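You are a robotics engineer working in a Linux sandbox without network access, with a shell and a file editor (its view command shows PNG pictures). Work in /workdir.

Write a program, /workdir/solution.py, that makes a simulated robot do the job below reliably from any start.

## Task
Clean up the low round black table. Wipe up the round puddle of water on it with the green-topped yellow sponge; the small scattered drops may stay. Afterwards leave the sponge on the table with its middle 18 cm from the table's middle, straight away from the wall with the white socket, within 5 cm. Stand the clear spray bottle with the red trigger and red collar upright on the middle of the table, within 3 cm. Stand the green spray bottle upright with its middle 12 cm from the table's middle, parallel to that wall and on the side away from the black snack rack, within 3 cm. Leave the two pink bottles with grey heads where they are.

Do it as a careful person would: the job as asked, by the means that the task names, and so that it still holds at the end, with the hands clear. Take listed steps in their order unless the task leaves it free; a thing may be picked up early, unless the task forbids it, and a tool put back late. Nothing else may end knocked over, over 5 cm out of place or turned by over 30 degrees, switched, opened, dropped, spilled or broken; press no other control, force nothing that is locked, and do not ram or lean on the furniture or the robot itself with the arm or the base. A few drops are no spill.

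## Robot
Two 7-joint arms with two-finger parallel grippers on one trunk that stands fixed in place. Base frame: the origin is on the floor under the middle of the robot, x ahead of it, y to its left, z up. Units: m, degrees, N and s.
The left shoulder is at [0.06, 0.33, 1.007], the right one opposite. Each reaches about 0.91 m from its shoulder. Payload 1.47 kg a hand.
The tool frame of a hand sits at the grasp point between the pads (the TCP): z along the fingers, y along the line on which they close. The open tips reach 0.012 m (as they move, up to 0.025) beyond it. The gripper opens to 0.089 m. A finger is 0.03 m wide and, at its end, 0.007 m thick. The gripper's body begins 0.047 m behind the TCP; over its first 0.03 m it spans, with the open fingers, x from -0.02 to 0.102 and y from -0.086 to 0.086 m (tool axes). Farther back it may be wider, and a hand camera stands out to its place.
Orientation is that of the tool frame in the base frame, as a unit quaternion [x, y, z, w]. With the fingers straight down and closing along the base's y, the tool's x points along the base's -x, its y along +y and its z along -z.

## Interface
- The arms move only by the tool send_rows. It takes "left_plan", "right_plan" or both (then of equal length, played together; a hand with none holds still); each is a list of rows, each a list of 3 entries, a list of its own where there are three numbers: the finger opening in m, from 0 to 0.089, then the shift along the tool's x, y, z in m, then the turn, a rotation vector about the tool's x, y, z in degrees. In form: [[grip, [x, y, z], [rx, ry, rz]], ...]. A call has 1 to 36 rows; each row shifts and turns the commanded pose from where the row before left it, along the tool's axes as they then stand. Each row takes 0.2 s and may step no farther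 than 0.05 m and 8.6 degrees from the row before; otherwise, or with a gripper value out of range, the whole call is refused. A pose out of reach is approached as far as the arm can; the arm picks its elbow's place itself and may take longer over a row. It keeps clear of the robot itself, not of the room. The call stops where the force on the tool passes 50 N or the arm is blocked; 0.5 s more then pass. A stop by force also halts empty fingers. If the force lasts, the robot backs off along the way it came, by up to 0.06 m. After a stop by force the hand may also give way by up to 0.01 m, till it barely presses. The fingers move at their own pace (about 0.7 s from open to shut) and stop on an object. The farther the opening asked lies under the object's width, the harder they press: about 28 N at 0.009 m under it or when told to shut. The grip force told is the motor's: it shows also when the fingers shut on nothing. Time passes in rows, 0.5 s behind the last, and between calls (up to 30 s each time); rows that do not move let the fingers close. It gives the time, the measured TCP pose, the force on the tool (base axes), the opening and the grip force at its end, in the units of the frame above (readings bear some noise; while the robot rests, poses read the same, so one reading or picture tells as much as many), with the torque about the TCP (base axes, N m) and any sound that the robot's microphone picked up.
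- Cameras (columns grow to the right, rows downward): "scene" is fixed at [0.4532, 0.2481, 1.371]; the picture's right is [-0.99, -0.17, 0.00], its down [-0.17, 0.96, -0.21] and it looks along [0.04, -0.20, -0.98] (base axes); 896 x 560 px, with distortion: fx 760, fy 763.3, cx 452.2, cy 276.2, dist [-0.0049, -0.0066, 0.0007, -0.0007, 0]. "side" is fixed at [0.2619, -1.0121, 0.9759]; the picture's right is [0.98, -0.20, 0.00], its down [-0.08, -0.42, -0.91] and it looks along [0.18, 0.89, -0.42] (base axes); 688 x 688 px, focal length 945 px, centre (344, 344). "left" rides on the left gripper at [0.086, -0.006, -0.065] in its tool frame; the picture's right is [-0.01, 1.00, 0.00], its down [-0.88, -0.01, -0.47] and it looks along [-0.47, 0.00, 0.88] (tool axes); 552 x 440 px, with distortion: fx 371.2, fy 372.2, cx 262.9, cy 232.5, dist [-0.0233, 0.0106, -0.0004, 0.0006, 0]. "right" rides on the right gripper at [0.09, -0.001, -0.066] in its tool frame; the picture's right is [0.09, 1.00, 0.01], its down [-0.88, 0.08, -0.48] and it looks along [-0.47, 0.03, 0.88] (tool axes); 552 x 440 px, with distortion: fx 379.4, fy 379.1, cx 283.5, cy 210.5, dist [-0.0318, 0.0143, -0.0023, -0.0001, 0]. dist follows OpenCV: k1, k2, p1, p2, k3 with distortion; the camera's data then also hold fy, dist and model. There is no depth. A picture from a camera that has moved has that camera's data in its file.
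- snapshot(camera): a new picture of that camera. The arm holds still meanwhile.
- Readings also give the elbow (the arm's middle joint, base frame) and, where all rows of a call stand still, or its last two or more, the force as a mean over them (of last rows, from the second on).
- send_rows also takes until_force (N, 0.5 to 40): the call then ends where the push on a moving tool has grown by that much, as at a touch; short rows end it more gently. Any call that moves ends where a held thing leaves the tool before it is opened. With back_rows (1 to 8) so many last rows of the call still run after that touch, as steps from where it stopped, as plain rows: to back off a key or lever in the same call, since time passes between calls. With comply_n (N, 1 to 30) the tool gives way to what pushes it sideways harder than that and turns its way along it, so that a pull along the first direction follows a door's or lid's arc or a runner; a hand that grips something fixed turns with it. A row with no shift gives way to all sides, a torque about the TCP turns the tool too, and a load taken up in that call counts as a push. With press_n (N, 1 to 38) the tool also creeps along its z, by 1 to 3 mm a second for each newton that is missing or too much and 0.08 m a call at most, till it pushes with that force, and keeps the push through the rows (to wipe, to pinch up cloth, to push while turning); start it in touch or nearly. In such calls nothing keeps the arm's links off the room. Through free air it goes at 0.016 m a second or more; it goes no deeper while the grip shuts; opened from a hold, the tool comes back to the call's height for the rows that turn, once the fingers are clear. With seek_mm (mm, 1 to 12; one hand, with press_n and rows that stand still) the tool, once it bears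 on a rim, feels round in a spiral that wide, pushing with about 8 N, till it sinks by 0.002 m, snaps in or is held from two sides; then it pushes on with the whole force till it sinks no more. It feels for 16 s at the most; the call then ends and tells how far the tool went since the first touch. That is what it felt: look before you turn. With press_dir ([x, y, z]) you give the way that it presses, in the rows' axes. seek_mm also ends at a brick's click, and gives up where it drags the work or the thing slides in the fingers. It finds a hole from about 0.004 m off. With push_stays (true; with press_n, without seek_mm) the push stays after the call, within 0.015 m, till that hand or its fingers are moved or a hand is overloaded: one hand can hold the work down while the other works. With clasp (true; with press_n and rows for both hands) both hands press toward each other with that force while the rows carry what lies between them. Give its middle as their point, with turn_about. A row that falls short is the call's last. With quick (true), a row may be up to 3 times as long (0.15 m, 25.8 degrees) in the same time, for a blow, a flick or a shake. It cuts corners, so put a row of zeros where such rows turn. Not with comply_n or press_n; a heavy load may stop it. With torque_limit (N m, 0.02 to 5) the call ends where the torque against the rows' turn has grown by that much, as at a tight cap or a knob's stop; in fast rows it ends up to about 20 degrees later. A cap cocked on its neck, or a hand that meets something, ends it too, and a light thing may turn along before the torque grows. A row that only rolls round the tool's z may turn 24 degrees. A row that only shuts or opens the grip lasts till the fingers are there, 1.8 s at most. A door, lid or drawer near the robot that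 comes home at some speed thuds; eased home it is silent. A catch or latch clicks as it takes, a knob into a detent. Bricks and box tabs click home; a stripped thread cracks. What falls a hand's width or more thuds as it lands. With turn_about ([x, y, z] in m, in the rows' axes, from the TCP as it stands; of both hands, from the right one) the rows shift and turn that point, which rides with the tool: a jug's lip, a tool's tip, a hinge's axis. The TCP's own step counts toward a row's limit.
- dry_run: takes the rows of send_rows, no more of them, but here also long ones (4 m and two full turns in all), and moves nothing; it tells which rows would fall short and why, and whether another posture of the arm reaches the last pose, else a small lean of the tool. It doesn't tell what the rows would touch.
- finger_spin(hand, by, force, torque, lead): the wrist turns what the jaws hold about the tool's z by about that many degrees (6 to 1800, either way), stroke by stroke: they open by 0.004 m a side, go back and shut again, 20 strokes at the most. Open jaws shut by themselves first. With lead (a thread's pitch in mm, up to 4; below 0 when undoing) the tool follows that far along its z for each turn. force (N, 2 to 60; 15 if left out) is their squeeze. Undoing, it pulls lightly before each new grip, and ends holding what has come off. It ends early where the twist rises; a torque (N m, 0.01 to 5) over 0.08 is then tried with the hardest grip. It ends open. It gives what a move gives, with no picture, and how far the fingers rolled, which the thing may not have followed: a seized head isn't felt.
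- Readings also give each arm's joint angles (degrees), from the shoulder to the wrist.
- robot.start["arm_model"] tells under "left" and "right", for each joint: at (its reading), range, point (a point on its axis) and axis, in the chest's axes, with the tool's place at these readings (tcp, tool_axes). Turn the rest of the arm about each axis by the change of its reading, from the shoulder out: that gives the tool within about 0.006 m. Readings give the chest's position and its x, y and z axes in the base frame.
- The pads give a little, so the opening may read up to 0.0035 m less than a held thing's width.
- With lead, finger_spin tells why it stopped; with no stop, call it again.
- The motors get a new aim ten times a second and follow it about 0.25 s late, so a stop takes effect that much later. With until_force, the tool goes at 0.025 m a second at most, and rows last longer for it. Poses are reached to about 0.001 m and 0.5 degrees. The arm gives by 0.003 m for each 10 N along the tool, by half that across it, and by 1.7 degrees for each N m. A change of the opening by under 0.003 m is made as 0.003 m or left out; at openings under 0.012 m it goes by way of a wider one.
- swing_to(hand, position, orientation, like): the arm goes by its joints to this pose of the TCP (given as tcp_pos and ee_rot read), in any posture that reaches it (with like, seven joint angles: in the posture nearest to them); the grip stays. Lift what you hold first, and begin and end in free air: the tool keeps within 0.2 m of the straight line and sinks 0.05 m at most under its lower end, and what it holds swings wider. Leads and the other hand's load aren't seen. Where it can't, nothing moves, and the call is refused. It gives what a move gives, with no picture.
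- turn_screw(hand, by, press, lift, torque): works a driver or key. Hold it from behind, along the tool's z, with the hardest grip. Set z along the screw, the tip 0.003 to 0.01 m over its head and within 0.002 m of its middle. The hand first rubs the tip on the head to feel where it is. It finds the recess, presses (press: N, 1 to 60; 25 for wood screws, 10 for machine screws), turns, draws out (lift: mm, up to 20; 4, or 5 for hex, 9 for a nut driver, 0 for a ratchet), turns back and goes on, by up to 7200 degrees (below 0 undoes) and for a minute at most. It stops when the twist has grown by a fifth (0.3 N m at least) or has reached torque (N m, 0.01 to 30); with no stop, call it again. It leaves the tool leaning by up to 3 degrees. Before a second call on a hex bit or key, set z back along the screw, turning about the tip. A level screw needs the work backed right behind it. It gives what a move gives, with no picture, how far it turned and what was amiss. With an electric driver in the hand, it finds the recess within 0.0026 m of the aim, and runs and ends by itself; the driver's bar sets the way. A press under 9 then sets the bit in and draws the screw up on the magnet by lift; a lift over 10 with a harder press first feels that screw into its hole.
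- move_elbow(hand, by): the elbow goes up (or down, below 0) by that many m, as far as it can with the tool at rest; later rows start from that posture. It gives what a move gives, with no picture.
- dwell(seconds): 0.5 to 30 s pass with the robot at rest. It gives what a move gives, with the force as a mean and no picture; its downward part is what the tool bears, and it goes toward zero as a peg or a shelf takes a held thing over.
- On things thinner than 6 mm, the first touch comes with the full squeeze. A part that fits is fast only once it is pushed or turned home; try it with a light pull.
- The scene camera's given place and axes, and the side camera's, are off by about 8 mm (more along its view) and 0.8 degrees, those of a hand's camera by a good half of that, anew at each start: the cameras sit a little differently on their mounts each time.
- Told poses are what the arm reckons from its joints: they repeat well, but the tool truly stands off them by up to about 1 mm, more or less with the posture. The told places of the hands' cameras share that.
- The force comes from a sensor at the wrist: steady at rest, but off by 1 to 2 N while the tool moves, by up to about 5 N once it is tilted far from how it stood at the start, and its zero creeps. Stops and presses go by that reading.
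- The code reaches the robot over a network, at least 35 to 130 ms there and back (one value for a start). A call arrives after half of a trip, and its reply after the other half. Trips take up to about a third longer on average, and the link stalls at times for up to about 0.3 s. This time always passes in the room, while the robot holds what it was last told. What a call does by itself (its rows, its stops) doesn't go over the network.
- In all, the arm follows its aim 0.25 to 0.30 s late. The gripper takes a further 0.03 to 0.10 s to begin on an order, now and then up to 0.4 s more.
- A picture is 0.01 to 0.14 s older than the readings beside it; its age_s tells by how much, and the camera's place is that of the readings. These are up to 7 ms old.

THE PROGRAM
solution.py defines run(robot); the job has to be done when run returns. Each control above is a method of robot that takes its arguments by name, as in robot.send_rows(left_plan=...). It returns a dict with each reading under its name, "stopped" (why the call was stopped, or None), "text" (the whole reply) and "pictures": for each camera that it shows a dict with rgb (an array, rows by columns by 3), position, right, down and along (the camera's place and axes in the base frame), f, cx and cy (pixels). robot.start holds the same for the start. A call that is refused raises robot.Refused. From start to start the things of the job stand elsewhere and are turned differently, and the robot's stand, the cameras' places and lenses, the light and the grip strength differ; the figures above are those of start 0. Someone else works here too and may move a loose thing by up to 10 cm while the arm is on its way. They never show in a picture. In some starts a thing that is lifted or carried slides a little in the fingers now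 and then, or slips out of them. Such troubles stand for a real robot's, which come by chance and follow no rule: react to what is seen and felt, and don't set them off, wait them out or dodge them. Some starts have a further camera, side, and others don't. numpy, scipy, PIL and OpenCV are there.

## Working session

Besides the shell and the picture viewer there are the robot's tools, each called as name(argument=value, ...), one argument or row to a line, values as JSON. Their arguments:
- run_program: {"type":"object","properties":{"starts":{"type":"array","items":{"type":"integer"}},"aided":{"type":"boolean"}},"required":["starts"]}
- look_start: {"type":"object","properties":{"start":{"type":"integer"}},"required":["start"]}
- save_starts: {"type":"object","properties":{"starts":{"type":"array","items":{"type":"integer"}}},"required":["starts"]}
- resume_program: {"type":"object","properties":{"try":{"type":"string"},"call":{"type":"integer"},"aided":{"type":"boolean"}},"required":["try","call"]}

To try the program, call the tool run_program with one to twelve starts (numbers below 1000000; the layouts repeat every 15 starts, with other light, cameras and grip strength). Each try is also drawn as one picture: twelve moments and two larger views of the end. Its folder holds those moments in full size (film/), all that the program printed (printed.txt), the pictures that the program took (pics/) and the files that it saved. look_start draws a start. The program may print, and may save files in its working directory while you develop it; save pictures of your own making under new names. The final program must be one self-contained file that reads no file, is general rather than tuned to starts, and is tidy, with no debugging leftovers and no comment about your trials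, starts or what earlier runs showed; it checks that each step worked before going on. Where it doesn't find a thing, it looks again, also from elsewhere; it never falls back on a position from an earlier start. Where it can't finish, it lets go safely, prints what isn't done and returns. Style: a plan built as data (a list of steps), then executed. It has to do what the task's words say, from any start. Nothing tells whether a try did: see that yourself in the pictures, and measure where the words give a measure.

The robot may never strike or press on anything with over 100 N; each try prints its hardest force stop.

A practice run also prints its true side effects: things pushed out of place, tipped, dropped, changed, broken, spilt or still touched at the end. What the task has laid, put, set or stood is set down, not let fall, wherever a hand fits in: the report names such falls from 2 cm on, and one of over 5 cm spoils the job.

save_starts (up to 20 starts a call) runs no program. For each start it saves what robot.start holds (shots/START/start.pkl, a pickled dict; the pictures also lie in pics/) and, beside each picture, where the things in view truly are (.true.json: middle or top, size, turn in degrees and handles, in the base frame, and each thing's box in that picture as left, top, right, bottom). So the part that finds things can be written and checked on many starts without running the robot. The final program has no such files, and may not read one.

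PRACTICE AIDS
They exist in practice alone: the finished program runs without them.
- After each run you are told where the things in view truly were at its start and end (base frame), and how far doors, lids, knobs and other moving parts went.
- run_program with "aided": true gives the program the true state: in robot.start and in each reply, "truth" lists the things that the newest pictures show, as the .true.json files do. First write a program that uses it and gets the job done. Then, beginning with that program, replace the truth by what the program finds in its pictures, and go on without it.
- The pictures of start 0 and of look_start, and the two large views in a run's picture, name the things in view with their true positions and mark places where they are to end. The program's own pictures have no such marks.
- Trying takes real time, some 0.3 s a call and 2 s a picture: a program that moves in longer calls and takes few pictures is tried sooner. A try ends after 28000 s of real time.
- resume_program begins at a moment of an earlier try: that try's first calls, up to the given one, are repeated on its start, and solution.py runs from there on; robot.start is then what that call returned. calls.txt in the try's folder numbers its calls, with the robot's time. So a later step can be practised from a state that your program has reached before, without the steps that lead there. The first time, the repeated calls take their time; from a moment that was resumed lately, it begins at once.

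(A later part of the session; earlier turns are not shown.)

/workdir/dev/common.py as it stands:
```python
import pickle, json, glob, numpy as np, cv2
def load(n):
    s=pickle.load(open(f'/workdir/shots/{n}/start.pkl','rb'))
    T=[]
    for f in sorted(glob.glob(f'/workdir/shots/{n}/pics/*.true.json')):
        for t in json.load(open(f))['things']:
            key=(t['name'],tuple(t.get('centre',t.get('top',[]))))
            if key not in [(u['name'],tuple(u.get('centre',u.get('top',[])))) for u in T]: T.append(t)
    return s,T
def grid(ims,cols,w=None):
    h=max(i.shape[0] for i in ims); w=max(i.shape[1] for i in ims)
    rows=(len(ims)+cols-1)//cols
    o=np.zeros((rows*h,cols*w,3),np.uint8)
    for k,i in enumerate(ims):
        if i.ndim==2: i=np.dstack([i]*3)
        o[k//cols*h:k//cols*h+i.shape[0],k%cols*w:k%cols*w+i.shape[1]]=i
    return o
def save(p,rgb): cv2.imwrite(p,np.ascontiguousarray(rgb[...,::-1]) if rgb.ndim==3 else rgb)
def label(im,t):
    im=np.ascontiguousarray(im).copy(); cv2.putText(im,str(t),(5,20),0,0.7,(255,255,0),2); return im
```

```bash
cd /workdir; ls runs/002_start0 runs/002_start0/pics | head -30; head -c 3500 runs/002_start0/printed.txt; head -8 runs/002_start0/calls.txt | cut -c1-200; cd dev; python3 -c "
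from common import *
import os
f=glob.glob('/workdir/runs/002_start0/**/log.pkl',recursive=True); print(f)
L=pickle.load(open(f[0],'rb'))
ims=[label(p['rgb'],f'{i}{c}') for i,r in enumerate(L) for c,p in r['pictures'].items() if c in('left','right')]
save('a.png',grid(ims[:9],3)); save('b.png',grid(ims[9:],3))
"
```

```text
runs/002_start0:
calls.txt
film
film.png
log.pkl
pics
printed.txt
solution.py

runs/002_start0/pics:
000_left.json
000_left.png
000_right.json
000_right.png
000_scene.json
000_scene.png
000_side.json
000_side.png
011_right.json
011_right.png
014_right.json
014_right.png
016_right.json
016_right.png
019_right.json
019_right.png
021_right.json
021_right.png
023_right.json
023_right.png
['sponge', 'round table', 'green spray bottle', 'clear spray bottle', "clear bottle's nozzle", 'red-collared spray head', 'trigger', 'hooded spray head', "green bottle's nozzle", "pink bottle's nozzle", 'pink-collared spray head', 'pink spray bottle']
move left [0.439 0.285 0.66 ] -> [0.4388, 0.2859, 0.6602] None [-25.2, 33.3, 22.8, 139.8, -54.0, 15.3, -132.8] []
move right [ 0.581 -0.104  0.66 ] -> [0.5809, -0.104, 0.6598] None [1.0, 52.0, 23.9, 100.3, -33.7, 35.0, -135.0] []
clock: 2.4
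left_tcp_pos: [0.439, 0.2857, 0.66]
left_ee_rot: [0.0, 1.0, 0.0, -0.001]
left_force: [-0.1, 0.0, 0.1]
left_moment: [0.01, -0.01, 0.0]
left_gripper_width: 0.0888
left_grip_force: 0.0
left_joint angles: [-25.2, 33.3, 22.8, 139.7, -54.0, 15.3, -132.8]
left_elbow: [0.251, 0.3971, 1.2249]
right_tcp_pos: [0.5809, -0.104, 0.6598]
right_ee_rot: [0.0, 1.0, 0.001, 0.001]
right_force: [-0.2, 0.1, 0.4]
right_moment: [-0.01, -0.03, 0.0]
right_gripper_width: 0.0888
right_grip_force: 0.1
right_joint angles: [1.0, 52.0, 23.9, 100.3, -33.7, 35.0, -135.0]
right_elbow: [0.32, -0.3042, 1.1498]
right joints allow a turn about the tool's z of: [360.0, -50.0]
chest position: [-0.0001, -0.0001, 1.0072]
chest axes: [[1.0, 0.0, 0.0], [0.0, 1.0, 0.0], [0.0, 0.0, 1.0]]
{'stopped': None, 'text': 'right hand would fall short: row 3 (row 3: the arm is stretched; short by 0.059 m and 0.0 degrees; no clear posture reaches the last pose from here)', 'right hand would fall short': 'row 3 (row 3: the arm is stretched; short by 0.059 m and 0.0 degrees; no clear posture reaches the last pose from here)', 'pictures': {}}
{'stopped': None, 'text': 'every row is in reach', 'every row is in reach': '', 'pictures': {}}
every row is in reach
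right hand would fall short: row 2, 3, 4, 5, 6 (row 2: joint 7 at its end (1 is at the shoulder); short by 0.0 m and 30.0 degrees; another posture of the arm reaches the last pose)
right hand would fall short: row 9, 10, 11 (row 9: the arm would meet the robot's body; short by 0.022 m and 0.0 degrees; no clear posture reaches the last pose from here)
move left [0.28 0.58 0.66] -> [0.2795, 0.5792, 0.6602] None [-70.3, 27.6, 10.7, 149.2, -53.5, 6.0, -157.7] []
move right [0.5  0.   0.66] -> [0.4999, -0.0014, 0.6588] None [13.0, 49.9, 24.2, 105.0, -35.3, 32.8, -120.0] []
{'stopped': None, 'text': 'taken', 'taken': ''}
move right [0.5  0.05 0.6 ] -> [0.4998, 0.0512, 0.602] None [6.9, 70.8, 40.7, 88.9, -60.7, 45.2, -175.6] []
move right [ 0.509 -0.16   0.56 ] -> [0.5104, -0.1586, 0.5592] None [-31.6, 72.6, 37.0, 112.2, -153.1, 19.4, -88.0] []
move right [ 0.581 -0.106  0.56 ] -> [0.5805, -0.1088, 0.5597] None [-5.9, 68.3, 24.5, 97.3, -68.9, 17.1, -148.5] []
move right [ 0.629 -0.07   0.56 ] -> [0.6286, -0.0698, 0.5601] None [0.5, 79.5, 34.1, 71.4, -52.0, 44.4, -167.1] []
move right [ 0.609 -0.067  0.56 ] -> [0.61, -0.0677, 0.56] None [5.6, 72.5, 24.1, 81.2, -48.6, 33.5, -116.7] []
move right [0.569 0.01  0.56 ] -> [0.5683, 0.0102, 0.56] None [32.6, 71.9, 8.2, 75.1, -44.3, 41.6, -56.0] []
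move right [ 0.629 -0.07   0.62 ] -> [0.6274, -0.0673, 0.6199] None [6.9, 66.0, 23.2, 79.6, -32.9, 41.3, -84.6] []
move right [ 0.629 -0.07   0.54 ] -> [0.6314, -0.0718, 0.5407] None [9.4, 78.5, 20.5, 69.1, -33.5, 38.2, -85.6] []
move right [ 0.45 -0.2   0.66] -> [0.4476, -0.1992, 0.6595] None [-17.8, 37.5, 28.6, 134.1, -56.2, 20.6, -119.6] []
move right [ 0.28 -0.58  0.66] -> [0.2807, -0.5796, 0.6607] None [-72.9, 28.0, 13.0, 148.7, -55.8, 7.0, -156.0] []
move left [0.5  0.2  0.61 1.2 s send_rows
2 2.4 s send_rows
3 2.5 s dry_run
4 2.7 s dry_run
5 2.8 s dry_run
6 3.0 s dry_run
7 3.1 s dry_run
8 5.3 s send_rows
['/workdir/runs/002_start0/log.pkl']
```

View /workdir/dev/a.png

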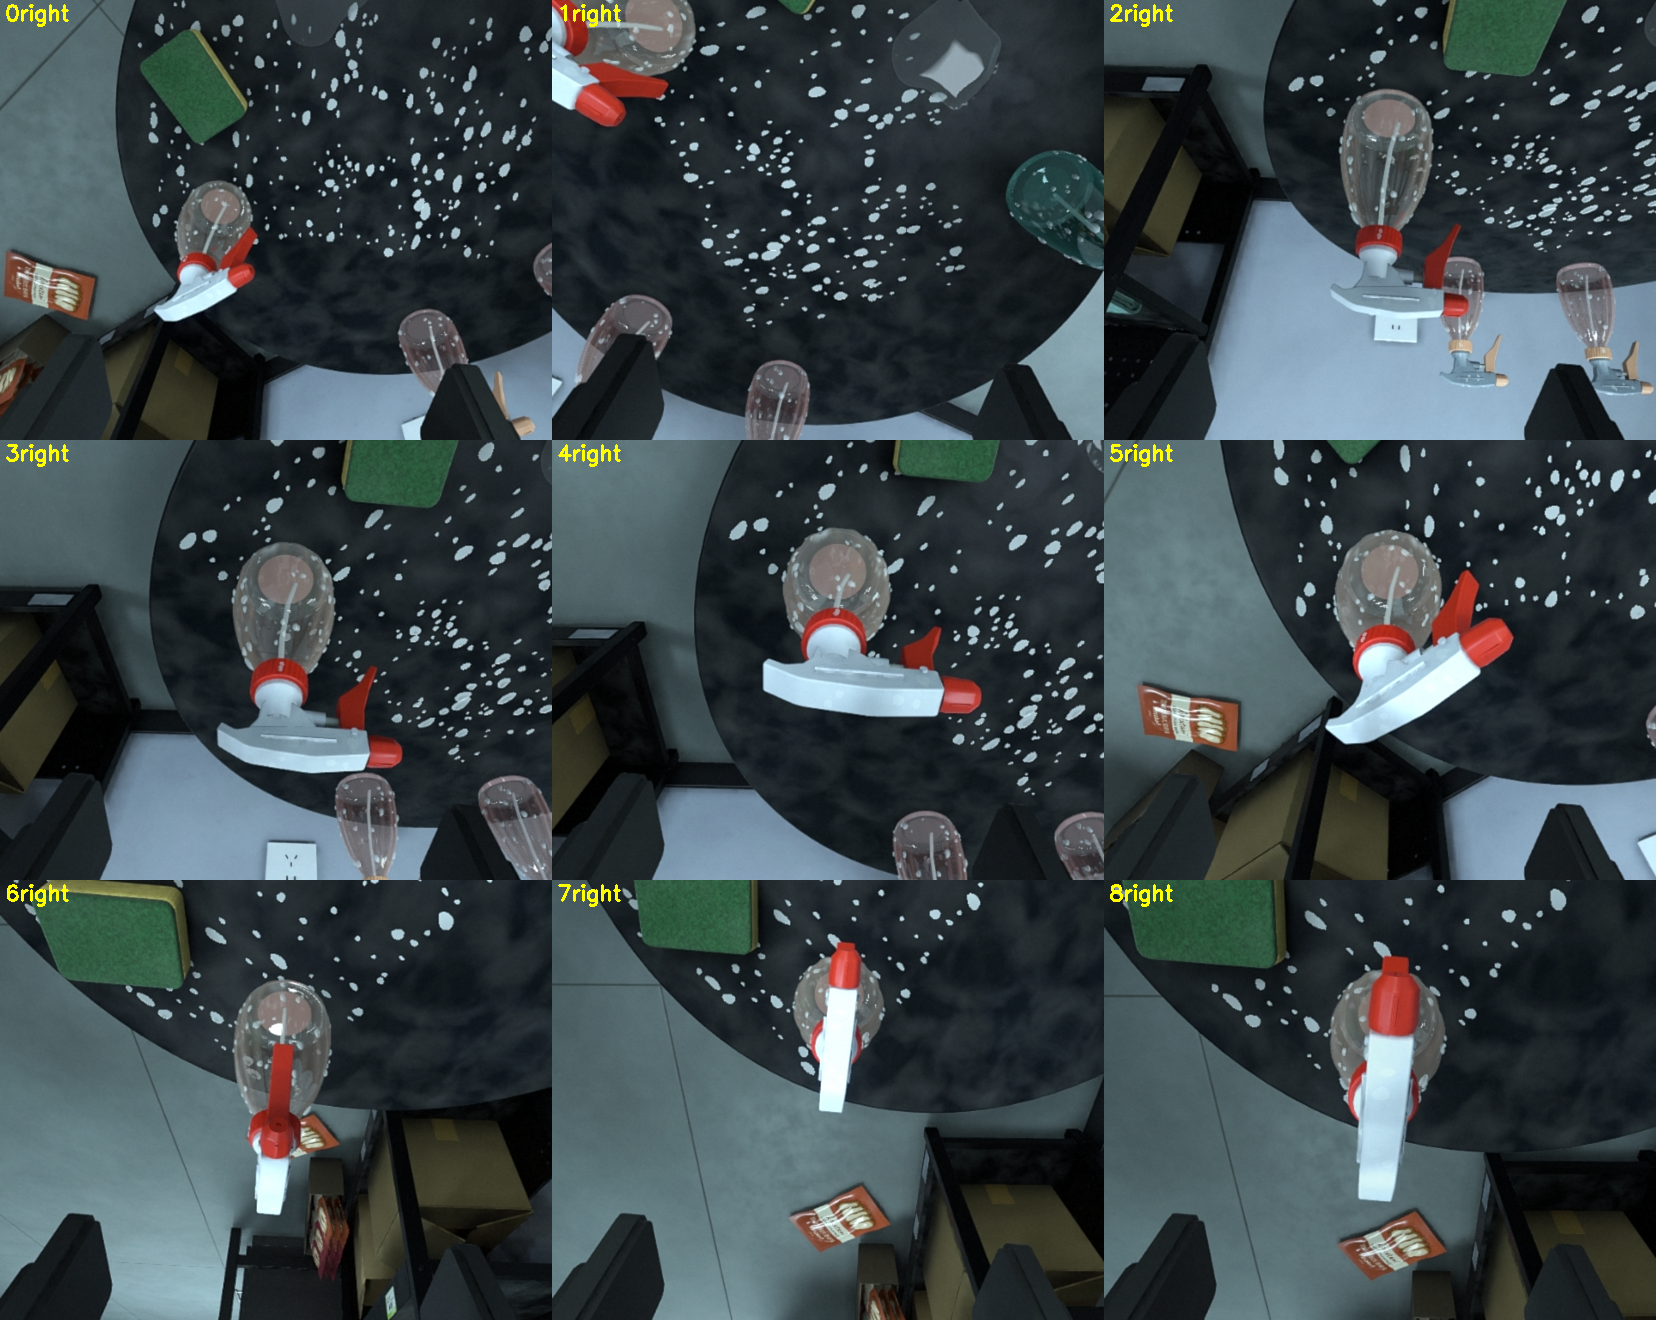

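View /workdir/dev/b.png

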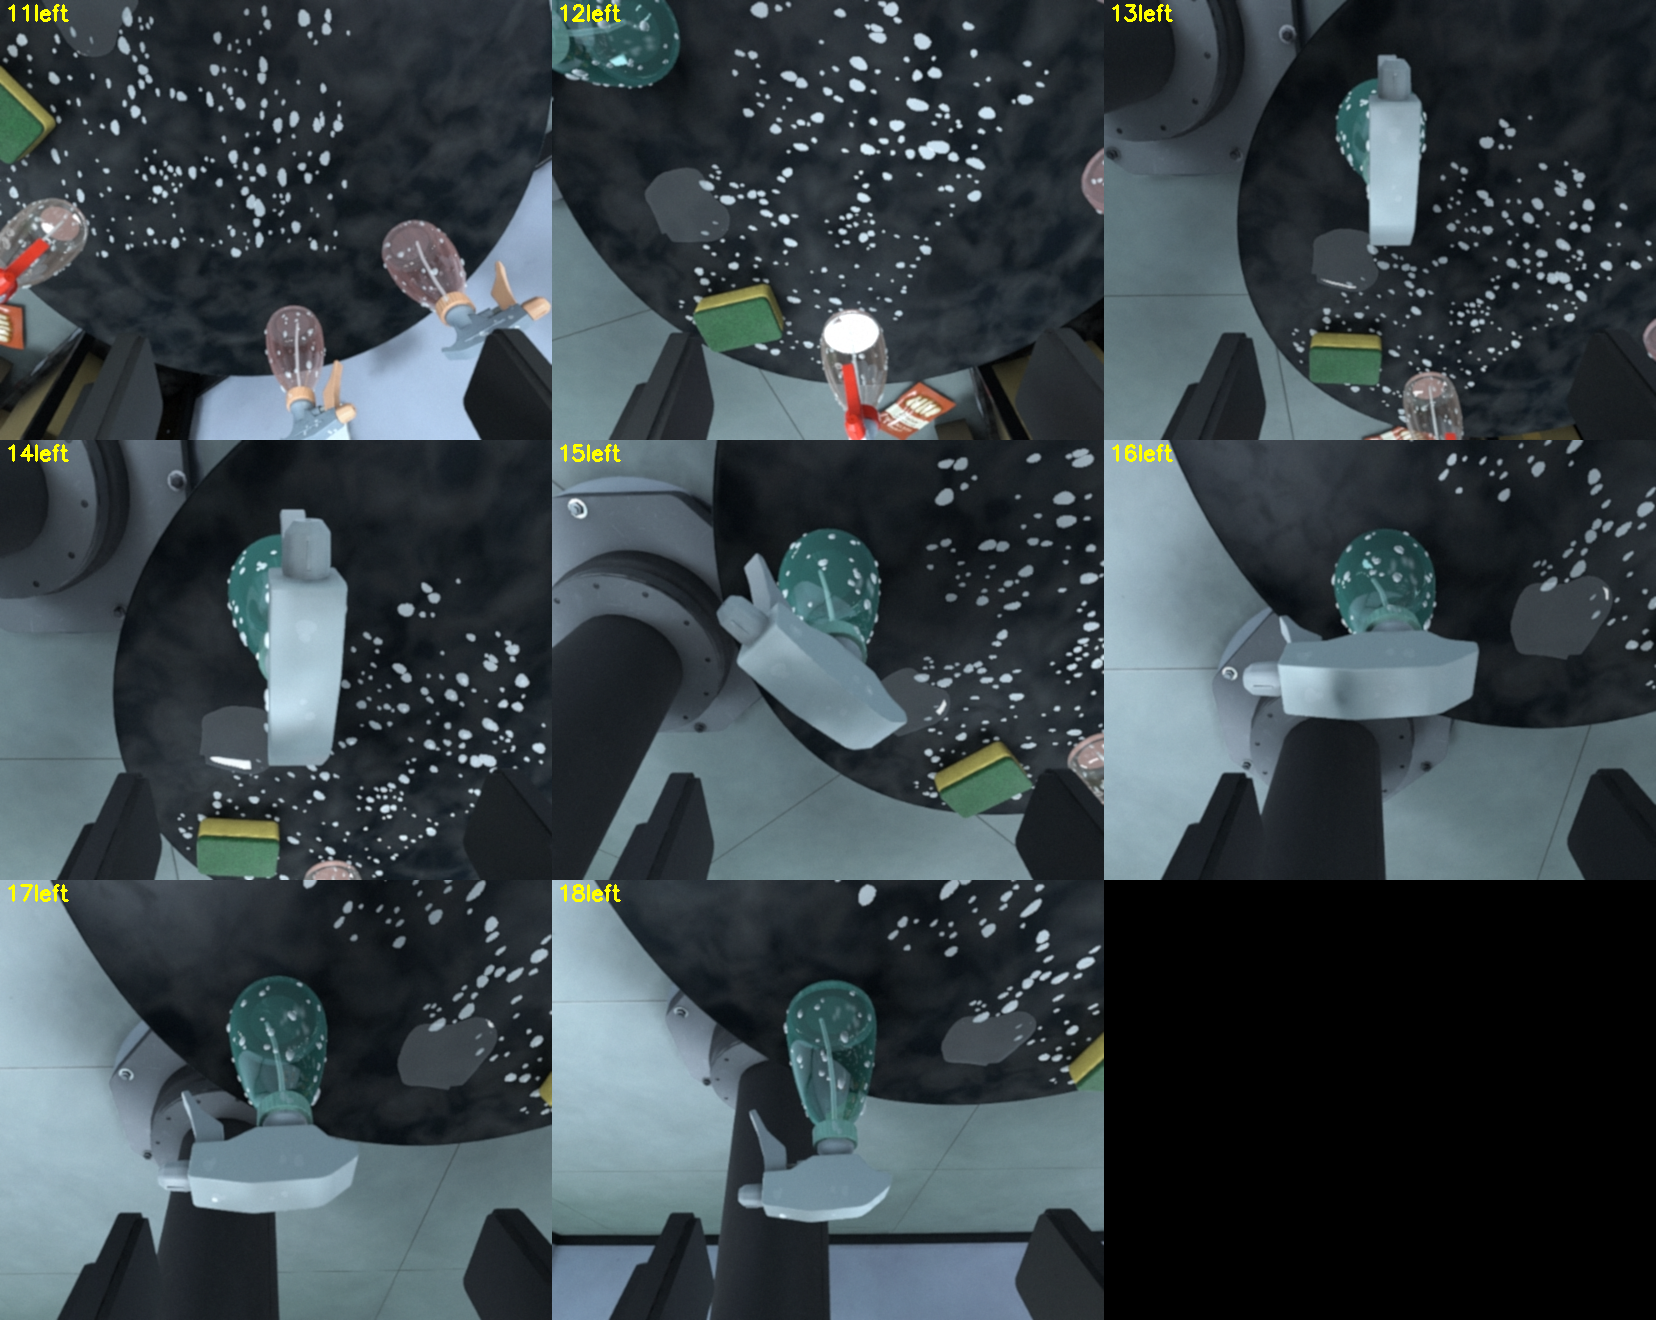

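```bash
cd /workdir; cat > /workdir/solution.py <<'E'
import numpy as np, pickle, time
from scipy.spatial.transform import Rotation as Rot
def down(yaw): return Rot.from_euler('z',yaw,degrees=True)*Rot.from_quat([0,1,0,0])
def run(robot):
    S={'r':robot.start}; log=[]
    def pose(h): return np.array(S['r'][h+'_tcp_pos']),Rot.from_quat(S['r'][h+'_ee_rot'])
    def rows(p0,R0,p1,R1,g,step=.045,turn=8):
        rv=(R0.inv()*R1).as_rotvec(degrees=True); n=int(max(1,np.ceil(np.linalg.norm(p1-p0)/step),np.ceil(np.linalg.norm(rv)/turn)))
        return [[g,(R0*Rot.from_rotvec(rv*i/n,degrees=True)).inv().apply((p1-p0)/n).tolist(),(rv/n).tolist()] for i in range(n)]
    def rep(h,w):
        r=S['r']; print(w,h,r['clock'],r[h+'_tcp_pos'],r['stopped'],'F',r[h+'_force'],'M',r[h+'_moment'],'w',r[h+'_gripper_width'],r[h+'_grip_force'],r[h+'_joint angles'],[l for l in r['text'].split('\n') if not l.startswith(('left_','right_','chest','clock'))])
    def move(h,p,R,g=.089,step=.045,**k):
        rs=rows(*pose(h),np.array(p,float),R,g,step)
        S['r']=robot.send_rows(**{h+'_plan':rs},**k); rep(h,'move')
    def grip(h,g):
        S['r']=robot.send_rows(**{h+'_plan':[[g,[0,0,0],[0,0,0]]]*3}); rep(h,'grip %.3f'%g)
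    def snap(c):
        r=robot.snapshot(camera=c); log.append(r)
        print('   ',[(t['name'],t['centre'],t.get('tilt'),t.get('top_z')) for t in r['truth'] if t['name'] in('sponge','clear spray bottle','green spray bottle')]); return r
    T={t['name']:t for t in robot.start['truth']}
    c=np.array(T['round table']['top']); Z=np.array([0,0,1.])
    for h in ('left','right'):
        p,R=pose(h); move(h,[p[0],p[1],.62],R)
    move('left',[.28,.58,.66],down(30))
    s=np.array(T['sponge']['centre']); s[2]=c[2]
    R=down(37)
    move('right',s+Z*.3,R); move('right',s+Z*.10,R); snap('right'); move('right',s+Z*.031,R,step=.02); snap('right')
    for g in (.064,.058,.054,.050): grip('right',g)
    print(S['r']['text'])
    snap('right'); snap('side')
    move('right',s+Z*.06,R,g,step=.01)
    q=np.array([.393,.015,c[2]]); R=down(20)
    move('right',q+Z*.06+[.04,0,0],R,g); grip('right',g)
    move('right',q+Z*.02+[.04,0,0],R,g,step=.004,until_force=3); grip('right',g); snap('side')
    def wipe(pts):
        p,R=pose('right'); rs=[]
        for d in pts:
            n=np.array([q[0]+d[0],q[1]+d[1],p[2]]); rs+=rows(p,R,n,R,g,.015); p=n
        S['r']=robot.send_rows(right_plan=rs,press_n=5); rep('right','wipe')
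    wipe([(-.04,0)]); snap('side'); snap('right')
    wipe([(-.04,.03),(.04,.03),(.04,-.03),(-.04,-.03)]); snap('side'); snap('right')
    p,R=pose('right'); move('right',p+Z*.03,R,g)
    move('right',s+Z*.06,R,g); grip('right',g); snap('side')
    move('right',s+Z*.02,R,g,step=.004,until_force=2); grip('right',.089)
    move('right',s+Z*.3,R); snap('right')
    for h,n,z,d in(('right','clear spray bottle',.180,[-.08,.07,0]),('left','green spray bottle',.186,[.17,.08,0])):
        b=np.array(T[n]['centre']); b[2]=c[2]; R=down(T[n]['yaw'])
        move(h,b+Z*.3,R); move(h,b+Z*z,R,step=.02); snap(h)
        grip(h,0.04); grip(h,0); snap(h); snap('side')
        move(h,b+Z*(z+.025),R,0,step=.008); grip(h,0); snap(h)
        move(h,b+d+Z*(z+.025),R,0,step=.02); grip(h,0); snap('side')
        move(h,b+d+Z*(z-.01),R,0,step=.003,until_force=2); grip(h,0)
        grip(h,.089); move(h,b+d+Z*.3,R); snap(h)
        if h=='right': move(h,[.3,-.45,.62],down(0))
    snap('scene')
    pickle.dump(log,open('log.pkl','wb'))
E
```

```text
(no output)
```

run_program(
  starts=[0],
  aided=true,
)

```text
start 0: the program ran to its end; ended at 92 s after 72 calls; force stops 0; side effects: none; picture: runs/003_start0/film.png
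truly, at the start (base frame, m): sponge middle [0.487, -0.095, 0.316]; round table top [0.563, 0.161, 0.3], turned -48.0 degrees; green spray bottle middle [0.31, 0.171, 0.371], turned -48.0 degrees; clear spray bottle middle [0.629, -0.07, 0.369], turned -53.0 degrees; clear bottle's nozzle middle [0.595, -0.026, 0.476], turned to 90.0 degrees (shut 0.0, open 90.0); red-collared spray head middle [0.624, -0.063, 0.398], turned -53.0 degrees; trigger middle [0.601, -0.034, 0.445], turned to -0.0 degrees (shut 0.0, open 20.0); hooded spray head middle [0.305, 0.177, 0.403], turned -48.0 degrees; green bottle's nozzle middle [0.27, 0.216, 0.483], turned to 90.0 degrees (shut 0.0, open 90.0); trigger middle [0.276, 0.209, 0.448], turned to -0.0 degrees (shut 0.0, open 20.0); pink bottle's nozzle middle [0.626, 0.418, 0.476], turned to 90.0 degrees (shut 0.0, open 90.0); pink-collared spray head middle [0.658, 0.383, 0.398], turned -48.0 degrees; trigger middle [0.633, 0.411, 0.445], turned to -0.0 degrees (shut 0.0, open 20.0); pink bottle's nozzle middle [0.761, 0.27, 0.476], turned to 90.0 degrees (shut 0.0, open 90.0); pink spray bottle middle [0.663, 0.377, 0.369], turned -48.0 degrees; trigger middle [0.767, 0.262, 0.445], turned to -0.0 degrees (shut 0.0, open 20.0)
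truly, at the end (base frame, m): sponge middle [0.489, -0.094, 0.316]; round table top [0.563, 0.161, 0.3], turned -48.0 degrees; green spray bottle middle [0.479, 0.251, 0.371], turned -48.0 degrees; clear spray bottle middle [0.548, 0.0, 0.369], turned -53.0 degrees; hooded spray head middle [0.474, 0.257, 0.403], turned -48.0 degrees; green bottle's nozzle middle [0.438, 0.296, 0.483], turned to 90.0 degrees (shut 0.0, open 90.0); trigger middle [0.445, 0.289, 0.448], turned to -0.0 degrees (shut 0.0, open 20.0); clear bottle's nozzle middle [0.515, 0.044, 0.476], turned to 90.0 degrees (shut 0.0, open 90.0); pink bottle's nozzle middle [0.626, 0.418, 0.476], turned to 90.0 degrees (shut 0.0, open 90.0); pink-collared spray head middle [0.658, 0.383, 0.398], turned -48.0 degrees; trigger middle [0.521, 0.036, 0.445], turned to -0.0 degrees (shut 0.0, open 20.0); trigger middle [0.633, 0.411, 0.445], turned to -0.0 degrees (shut 0.0, open 20.0); red-collared spray head middle [0.543, 0.007, 0.398], turned -53.0 degrees; pink bottle's nozzle middle [0.761, 0.27, 0.476], turned to 90.0 degrees (shut 0.0, open 90.0); trigger middle [0.767, 0.262, 0.445], turned to -0.0 degrees (shut 0.0, open 20.0); pink spray bottle middle [0.663, 0.377, 0.369], turned -48.0 degrees
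truly, parts that move: clear bottle's nozzle turns from 0 (shut) to 90 (open) degrees: 90 at the start, 90 to 90 on the way, 90 at the end; trigger turns from 0 (shut) to 20 (open) degrees: -0 at the start, -0 to -0 on the way, -0 at the end; green bottle's nozzle turns from 0 (shut) to 90 (open) degrees: 90 at the start, 90 to 90 on the way, 90 at the end; trigger turns from 0 (shut) to 20 (open) degrees: -0 at the start, -0 to -0 on the way, -0 at the end; pink bottle's nozzle turns from 0 (shut) to 90 (open) degrees: 90 at the start, 90 to 90 on the way, 90 at the end; trigger turns from 0 (shut) to 20 (open) degrees: -0 at the start, -0 to -0 on the way, -0 at the end; pink bottle's nozzle turns from 0 (shut) to 90 (open) degrees: 90 at the start, 90 to 90 on the way, 90 at the end; trigger turns from 0 (shut) to 20 (open) degrees: -0 at the start, -0 to -0 on the way, -0 at the end
290.0]"]
grip 0.000 left 79.7 [0.3093, 0.1707, 0.5113] None F [-0.1, 0.0, -1.1] M [0.0, 0.0, 0.0] w 0.0248 28.0 [-10.0, 65.1, 22.7, 128.8, -120.0, 23.5, -106.1] ["left joints allow a turn about the tool's z of: [150.0, -290.0]"]
    [('sponge', [0.489, -0.094, 0.316], None, 0.332), ('green spray bottle', [0.309, 0.17, 0.396], 1, None), ('clear spray bottle', [0.548, 0.0, 0.369], 0, None)]
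move left 83.3 [0.479, 0.2518, 0.511] None F [0.0, -0.1, -0.9] M [0.01, -0.01, 0.0] w 0.0248 28.0 [-17.7, 66.0, 18.3, 112.0, -80.2, 16.7, -158.0] ["left joints allow a turn about the tool's z of: [10.0, -360.0]"]
grip 0.000 left 84.5 [0.479, 0.252, 0.511] None F [-0.1, -0.1, -0.7] M [0.02, -0.02, 0.0] w 0.0248 27.7 [-17.7, 66.0, 18.3, 112.0, -80.1, 16.7, -158.1] ["left joints allow a turn about the tool's z of: [10.0, -360.0]"]
    [('sponge', [0.489, -0.094, 0.316], None, 0.332), ('green spray bottle', [0.479, 0.251, 0.396], 1, None), ('clear spray bottle', [0.548, 0.0, 0.369], 0, None)]
move left 87.5 [0.4794, 0.2514, 0.4857] stopped in row 11 (left hand): the force on the tool changed by as much as was asked; the commanded pose now lies on the row's line, as far along as the tool got F [0.0, 0.2, 0.7] M [0.02, 0.06, 0.01] w 0.0248 27.8 [-16.2, 70.3, 17.0, 107.9, -80.9, 16.4, -158.0] ["left joints allow a turn about the tool's z of: [10.0, -360.0]", "stopped in row 11 (left hand): the force on the tool changed by as much as was asked; the commanded pose now lies on the row's line, as far along as the tool got"]
grip 0.000 left 88.8 [0.4795, 0.2514, 0.4857] None F [-0.1, 0.3, 0.5] M [-0.01, 0.04, 0.0] w 0.0248 28.3 [-16.3, 70.4, 17.0, 107.8, -80.8, 16.5, -158.1] ["left joints allow a turn about the tool's z of: [10.0, -360.0]"]
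grip 0.089 left 90.7 [0.4795, 0.2513, 0.4857] None F [0.1, 0.2, 0.1] M [-0.02, 0.04, 0.0] w 0.0888 0.1 [-16.2, 70.4, 17.0, 107.8, -80.8, 16.5, -158.1] ["left joints allow a turn about the tool's z of: [10.0, -360.0]"]
move left 92.1 [0.4801, 0.2514, 0.6004] None F [0.4, 0.0, 0.1] M [0.0, 0.07, 0.01] w 0.0888 0.0 [-24.7, 51.2, 26.9, 123.7, -68.7, 22.5, -167.9] ["left joints allow a turn about the tool's z of: [10.0, -360.0]"]
    [('sponge', [0.489, -0.094, 0.316], None, 0.332), ('green spray bottle', [0.479, 0.251, 0.371], 0, None), ('clear spray bottle', [0.548, 0.0, 0.369], 0, None)]
    [('sponge', [0.489, -0.094, 0.316], None, 0.332), ('green spray bottle', [0.479, 0.251, 0.371], 0, None), ('clear spray bottle', [0.548, 0.0, 0.369], 0, None)]
```

```bash
cd /workdir; grep -E '^(move|grip|wipe)' runs/003_start0/printed.txt | sed -E 's/\[[-0-9., ]{30,}\].*//; s/stopped in row ([0-9]+).*got/STOP\1/' | sed -n 4,38p; cd dev; python3 -c "
from common import *
L=pickle.load(open('/workdir/runs/003_start0/log.pkl','rb'))
ims=[]
for i,r in enumerate(L):
  for c,p in r['pictures'].items():
    im=p['rgb']
    if c=='side': im=im[250:580,170:580]
    if c=='scene': im=im[100:540,130:682]
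    ims.append(label(cv2.resize(im,(345,275),interpolation=cv2.INTER_AREA),f'{i}{c}'))
print(len(ims))
save('a.png',grid([ims[i] for i in (0,1,2,3,4,5,6,7,9,11,12,13,17,18,21,23)],4))
"
```

```text
move right 6.5 [0.4876, -0.0947, 0.6008] None F [-0.4, -0.1, 0.1] M [0.02, -0.05, -0.01] w 0.0888 0.2 
move right 8.9 [0.4868, -0.0948, 0.4002] None F [-0.2, -0.3, 0.2] M [0.05, -0.03, 0.01] w 0.0888 0.0 
move right 10.7 [0.4862, -0.0952, 0.331] None F [-0.8, 0.4, 0.1] M [-0.04, -0.11, 0.0] w 0.0888 0.1 
grip 0.064 right 13.3 [0.4864, -0.0952, 0.3302] None F [-0.4, 0.2, 1.4] M [-0.06, -0.02, 0.01] w 0.0645 1.1 
grip 0.058 right 14.8 [0.4863, -0.0949, 0.331] None F [0.4, 0.1, 2.5] M [-0.04, -0.01, 0.0] w 0.0588 3.9 
grip 0.054 right 16.2 [0.4865, -0.0948, 0.3311] None F [0.1, 0.2, 3.6] M [-0.06, 0.0, 0.0] w 0.0556 5.0 
grip 0.050 right 17.5 [0.4867, -0.0946, 0.3313] None F [-0.1, -0.1, 4.3] M [-0.04, 0.02, -0.01] w 0.0521 7.1 
move right 19.3 [0.4858, -0.0954, 0.359] None F [-0.2, 0.3, 0.0] M [-0.02, -0.04, 0.0] w 0.0517 5.5 
move right 20.6 [0.433, 0.014, 0.3593] None F [0.0, -0.4, -0.1] M [0.05, 0.01, 0.0] w 0.0517 4.9 
grip 0.050 right 21.8 [0.4325, 0.0148, 0.3595] None F [-0.1, 0.0, 0.1] M [0.0, -0.02, 0.0] w 0.0517 5.5 
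move right 24.3 [0.4339, 0.0162, 0.3332] STOP9 F [0.3, 0.7, 1.8] M [-0.06, -0.01, 0.0] w 0.0521 6.3 
grip 0.050 right 25.6 [0.4337, 0.0159, 0.3332] None F [0.5, 0.9, 2.0] M [-0.05, 0.0, 0.0] w 0.0521 6.3 
wipe right 27.6 [0.3538, 0.015, 0.3314] None F [1.6, 0.2, 4.2] M [0.0, -0.04, 0.01] w 0.0521 6.1 
wipe right 32.4 [0.3541, -0.0152, 0.3309] None F [1.9, 0.5, 4.7] M [-0.03, -0.08, 0.0] w 0.0521 6.3 
move right 33.8 [0.3518, -0.0157, 0.3583] None F [-0.2, 0.2, 0.2] M [-0.02, -0.05, 0.0] w 0.0517 5.2 
move right 35.6 [0.487, -0.0947, 0.3601] None F [0.1, 0.0, 0.2] M [-0.01, 0.03, 0.0] w 0.0517 5.5 
grip 0.050 right 36.9 [0.4873, -0.095, 0.3596] None F [-0.3, 0.1, 0.2] M [-0.01, -0.04, 0.0] w 0.0517 5.3 
move right 39.4 [0.4878, -0.0942, 0.3345] STOP8 F [-0.3, -0.4, 0.5] M [0.06, -0.03, 0.0] w 0.0517 5.4 
grip 0.089 right 41.0 [0.4873, -0.0946, 0.3342] None F [-0.2, -0.1, 0.2] M [0.01, -0.03, 0.0] w 0.0888 0.0 
move right 43.1 [0.4866, -0.0941, 0.6003] None F [0.3, 0.0, 0.6] M [0.01, 0.06, -0.01] w 0.0888 0.0 
move right 46.0 [0.6282, -0.0699, 0.5987] None F [-0.5, 0.2, 0.0] M [-0.03, -0.05, -0.01] w 0.0888 0.2 
move right 48.0 [0.6297, -0.07, 0.4805] None F [0.0, 0.3, 0.3] M [-0.04, 0.01, 0.0] w 0.0888 0.2 
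grip 0.040 right 49.8 [0.6296, -0.0701, 0.4802] None F [0.1, 0.2, 0.4] M [-0.02, 0.02, -0.01] w 0.0397 0.0 
grip 0.000 right 51.5 [0.6296, -0.07, 0.4801] None F [0.1, 0.2, 0.3] M [-0.02, -0.01, 0.0] w 0.0185 28.0 
move right 53.3 [0.6292, -0.0698, 0.505] None F [0.1, -0.1, -0.7] M [0.0, 0.03, -0.01] w 0.0185 28.2 
grip 0.000 right 54.6 [0.629, -0.0698, 0.5051] None F [0.0, 0.2, -0.3] M [-0.02, 0.01, 0.0] w 0.0185 28.0 
move right 56.6 [0.5488, -0.0013, 0.5053] None F [-0.1, -0.2, -0.8] M [0.01, -0.01, 0.01] w 0.0185 28.1 
grip 0.000 right 57.9 [0.5484, -0.0006, 0.5055] None F [0.0, 0.0, -0.9] M [0.0, 0.0, 0.01] w 0.0185 28.2 
move right 60.7 [0.5491, 0.0, 0.4801] STOP10 F [0.0, 0.1, 0.3] M [0.05, 0.0, 0.01] w 0.0185 27.6 
grip 0.000 right 62.0 [0.5491, 0.0, 0.4801] None F [0.0, 0.1, 0.3] M [0.02, -0.01, 0.0] w 0.0185 27.6 
grip 0.089 right 63.8 [0.5491, -0.0001, 0.4801] None F [0.0, -0.1, 0.4] M [0.02, 0.0, 0.0] w 0.0888 0.2 
move right 65.1 [0.5491, -0.0002, 0.6002] None F [-0.3, -0.3, 0.2] M [0.04, -0.04, -0.01] w 0.0888 0.2 
move right 68.3 [0.2991, -0.4492, 0.6201] None F [-0.4, 0.1, 0.6] M [-0.02, -0.05, 0.01] w 0.0888 0.0 
move left 71.2 [0.3099, 0.1701, 0.6004] None F [-0.3, 0.0, 0.6] M [-0.01, -0.05, 0.01] w 0.0888 0.1 
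move left 73.2 [0.3106, 0.1721, 0.4856] None F [-0.1, 0.2, 0.1] M [-0.03, -0.02, 0.01] w 0.0888 0.1 
24
```

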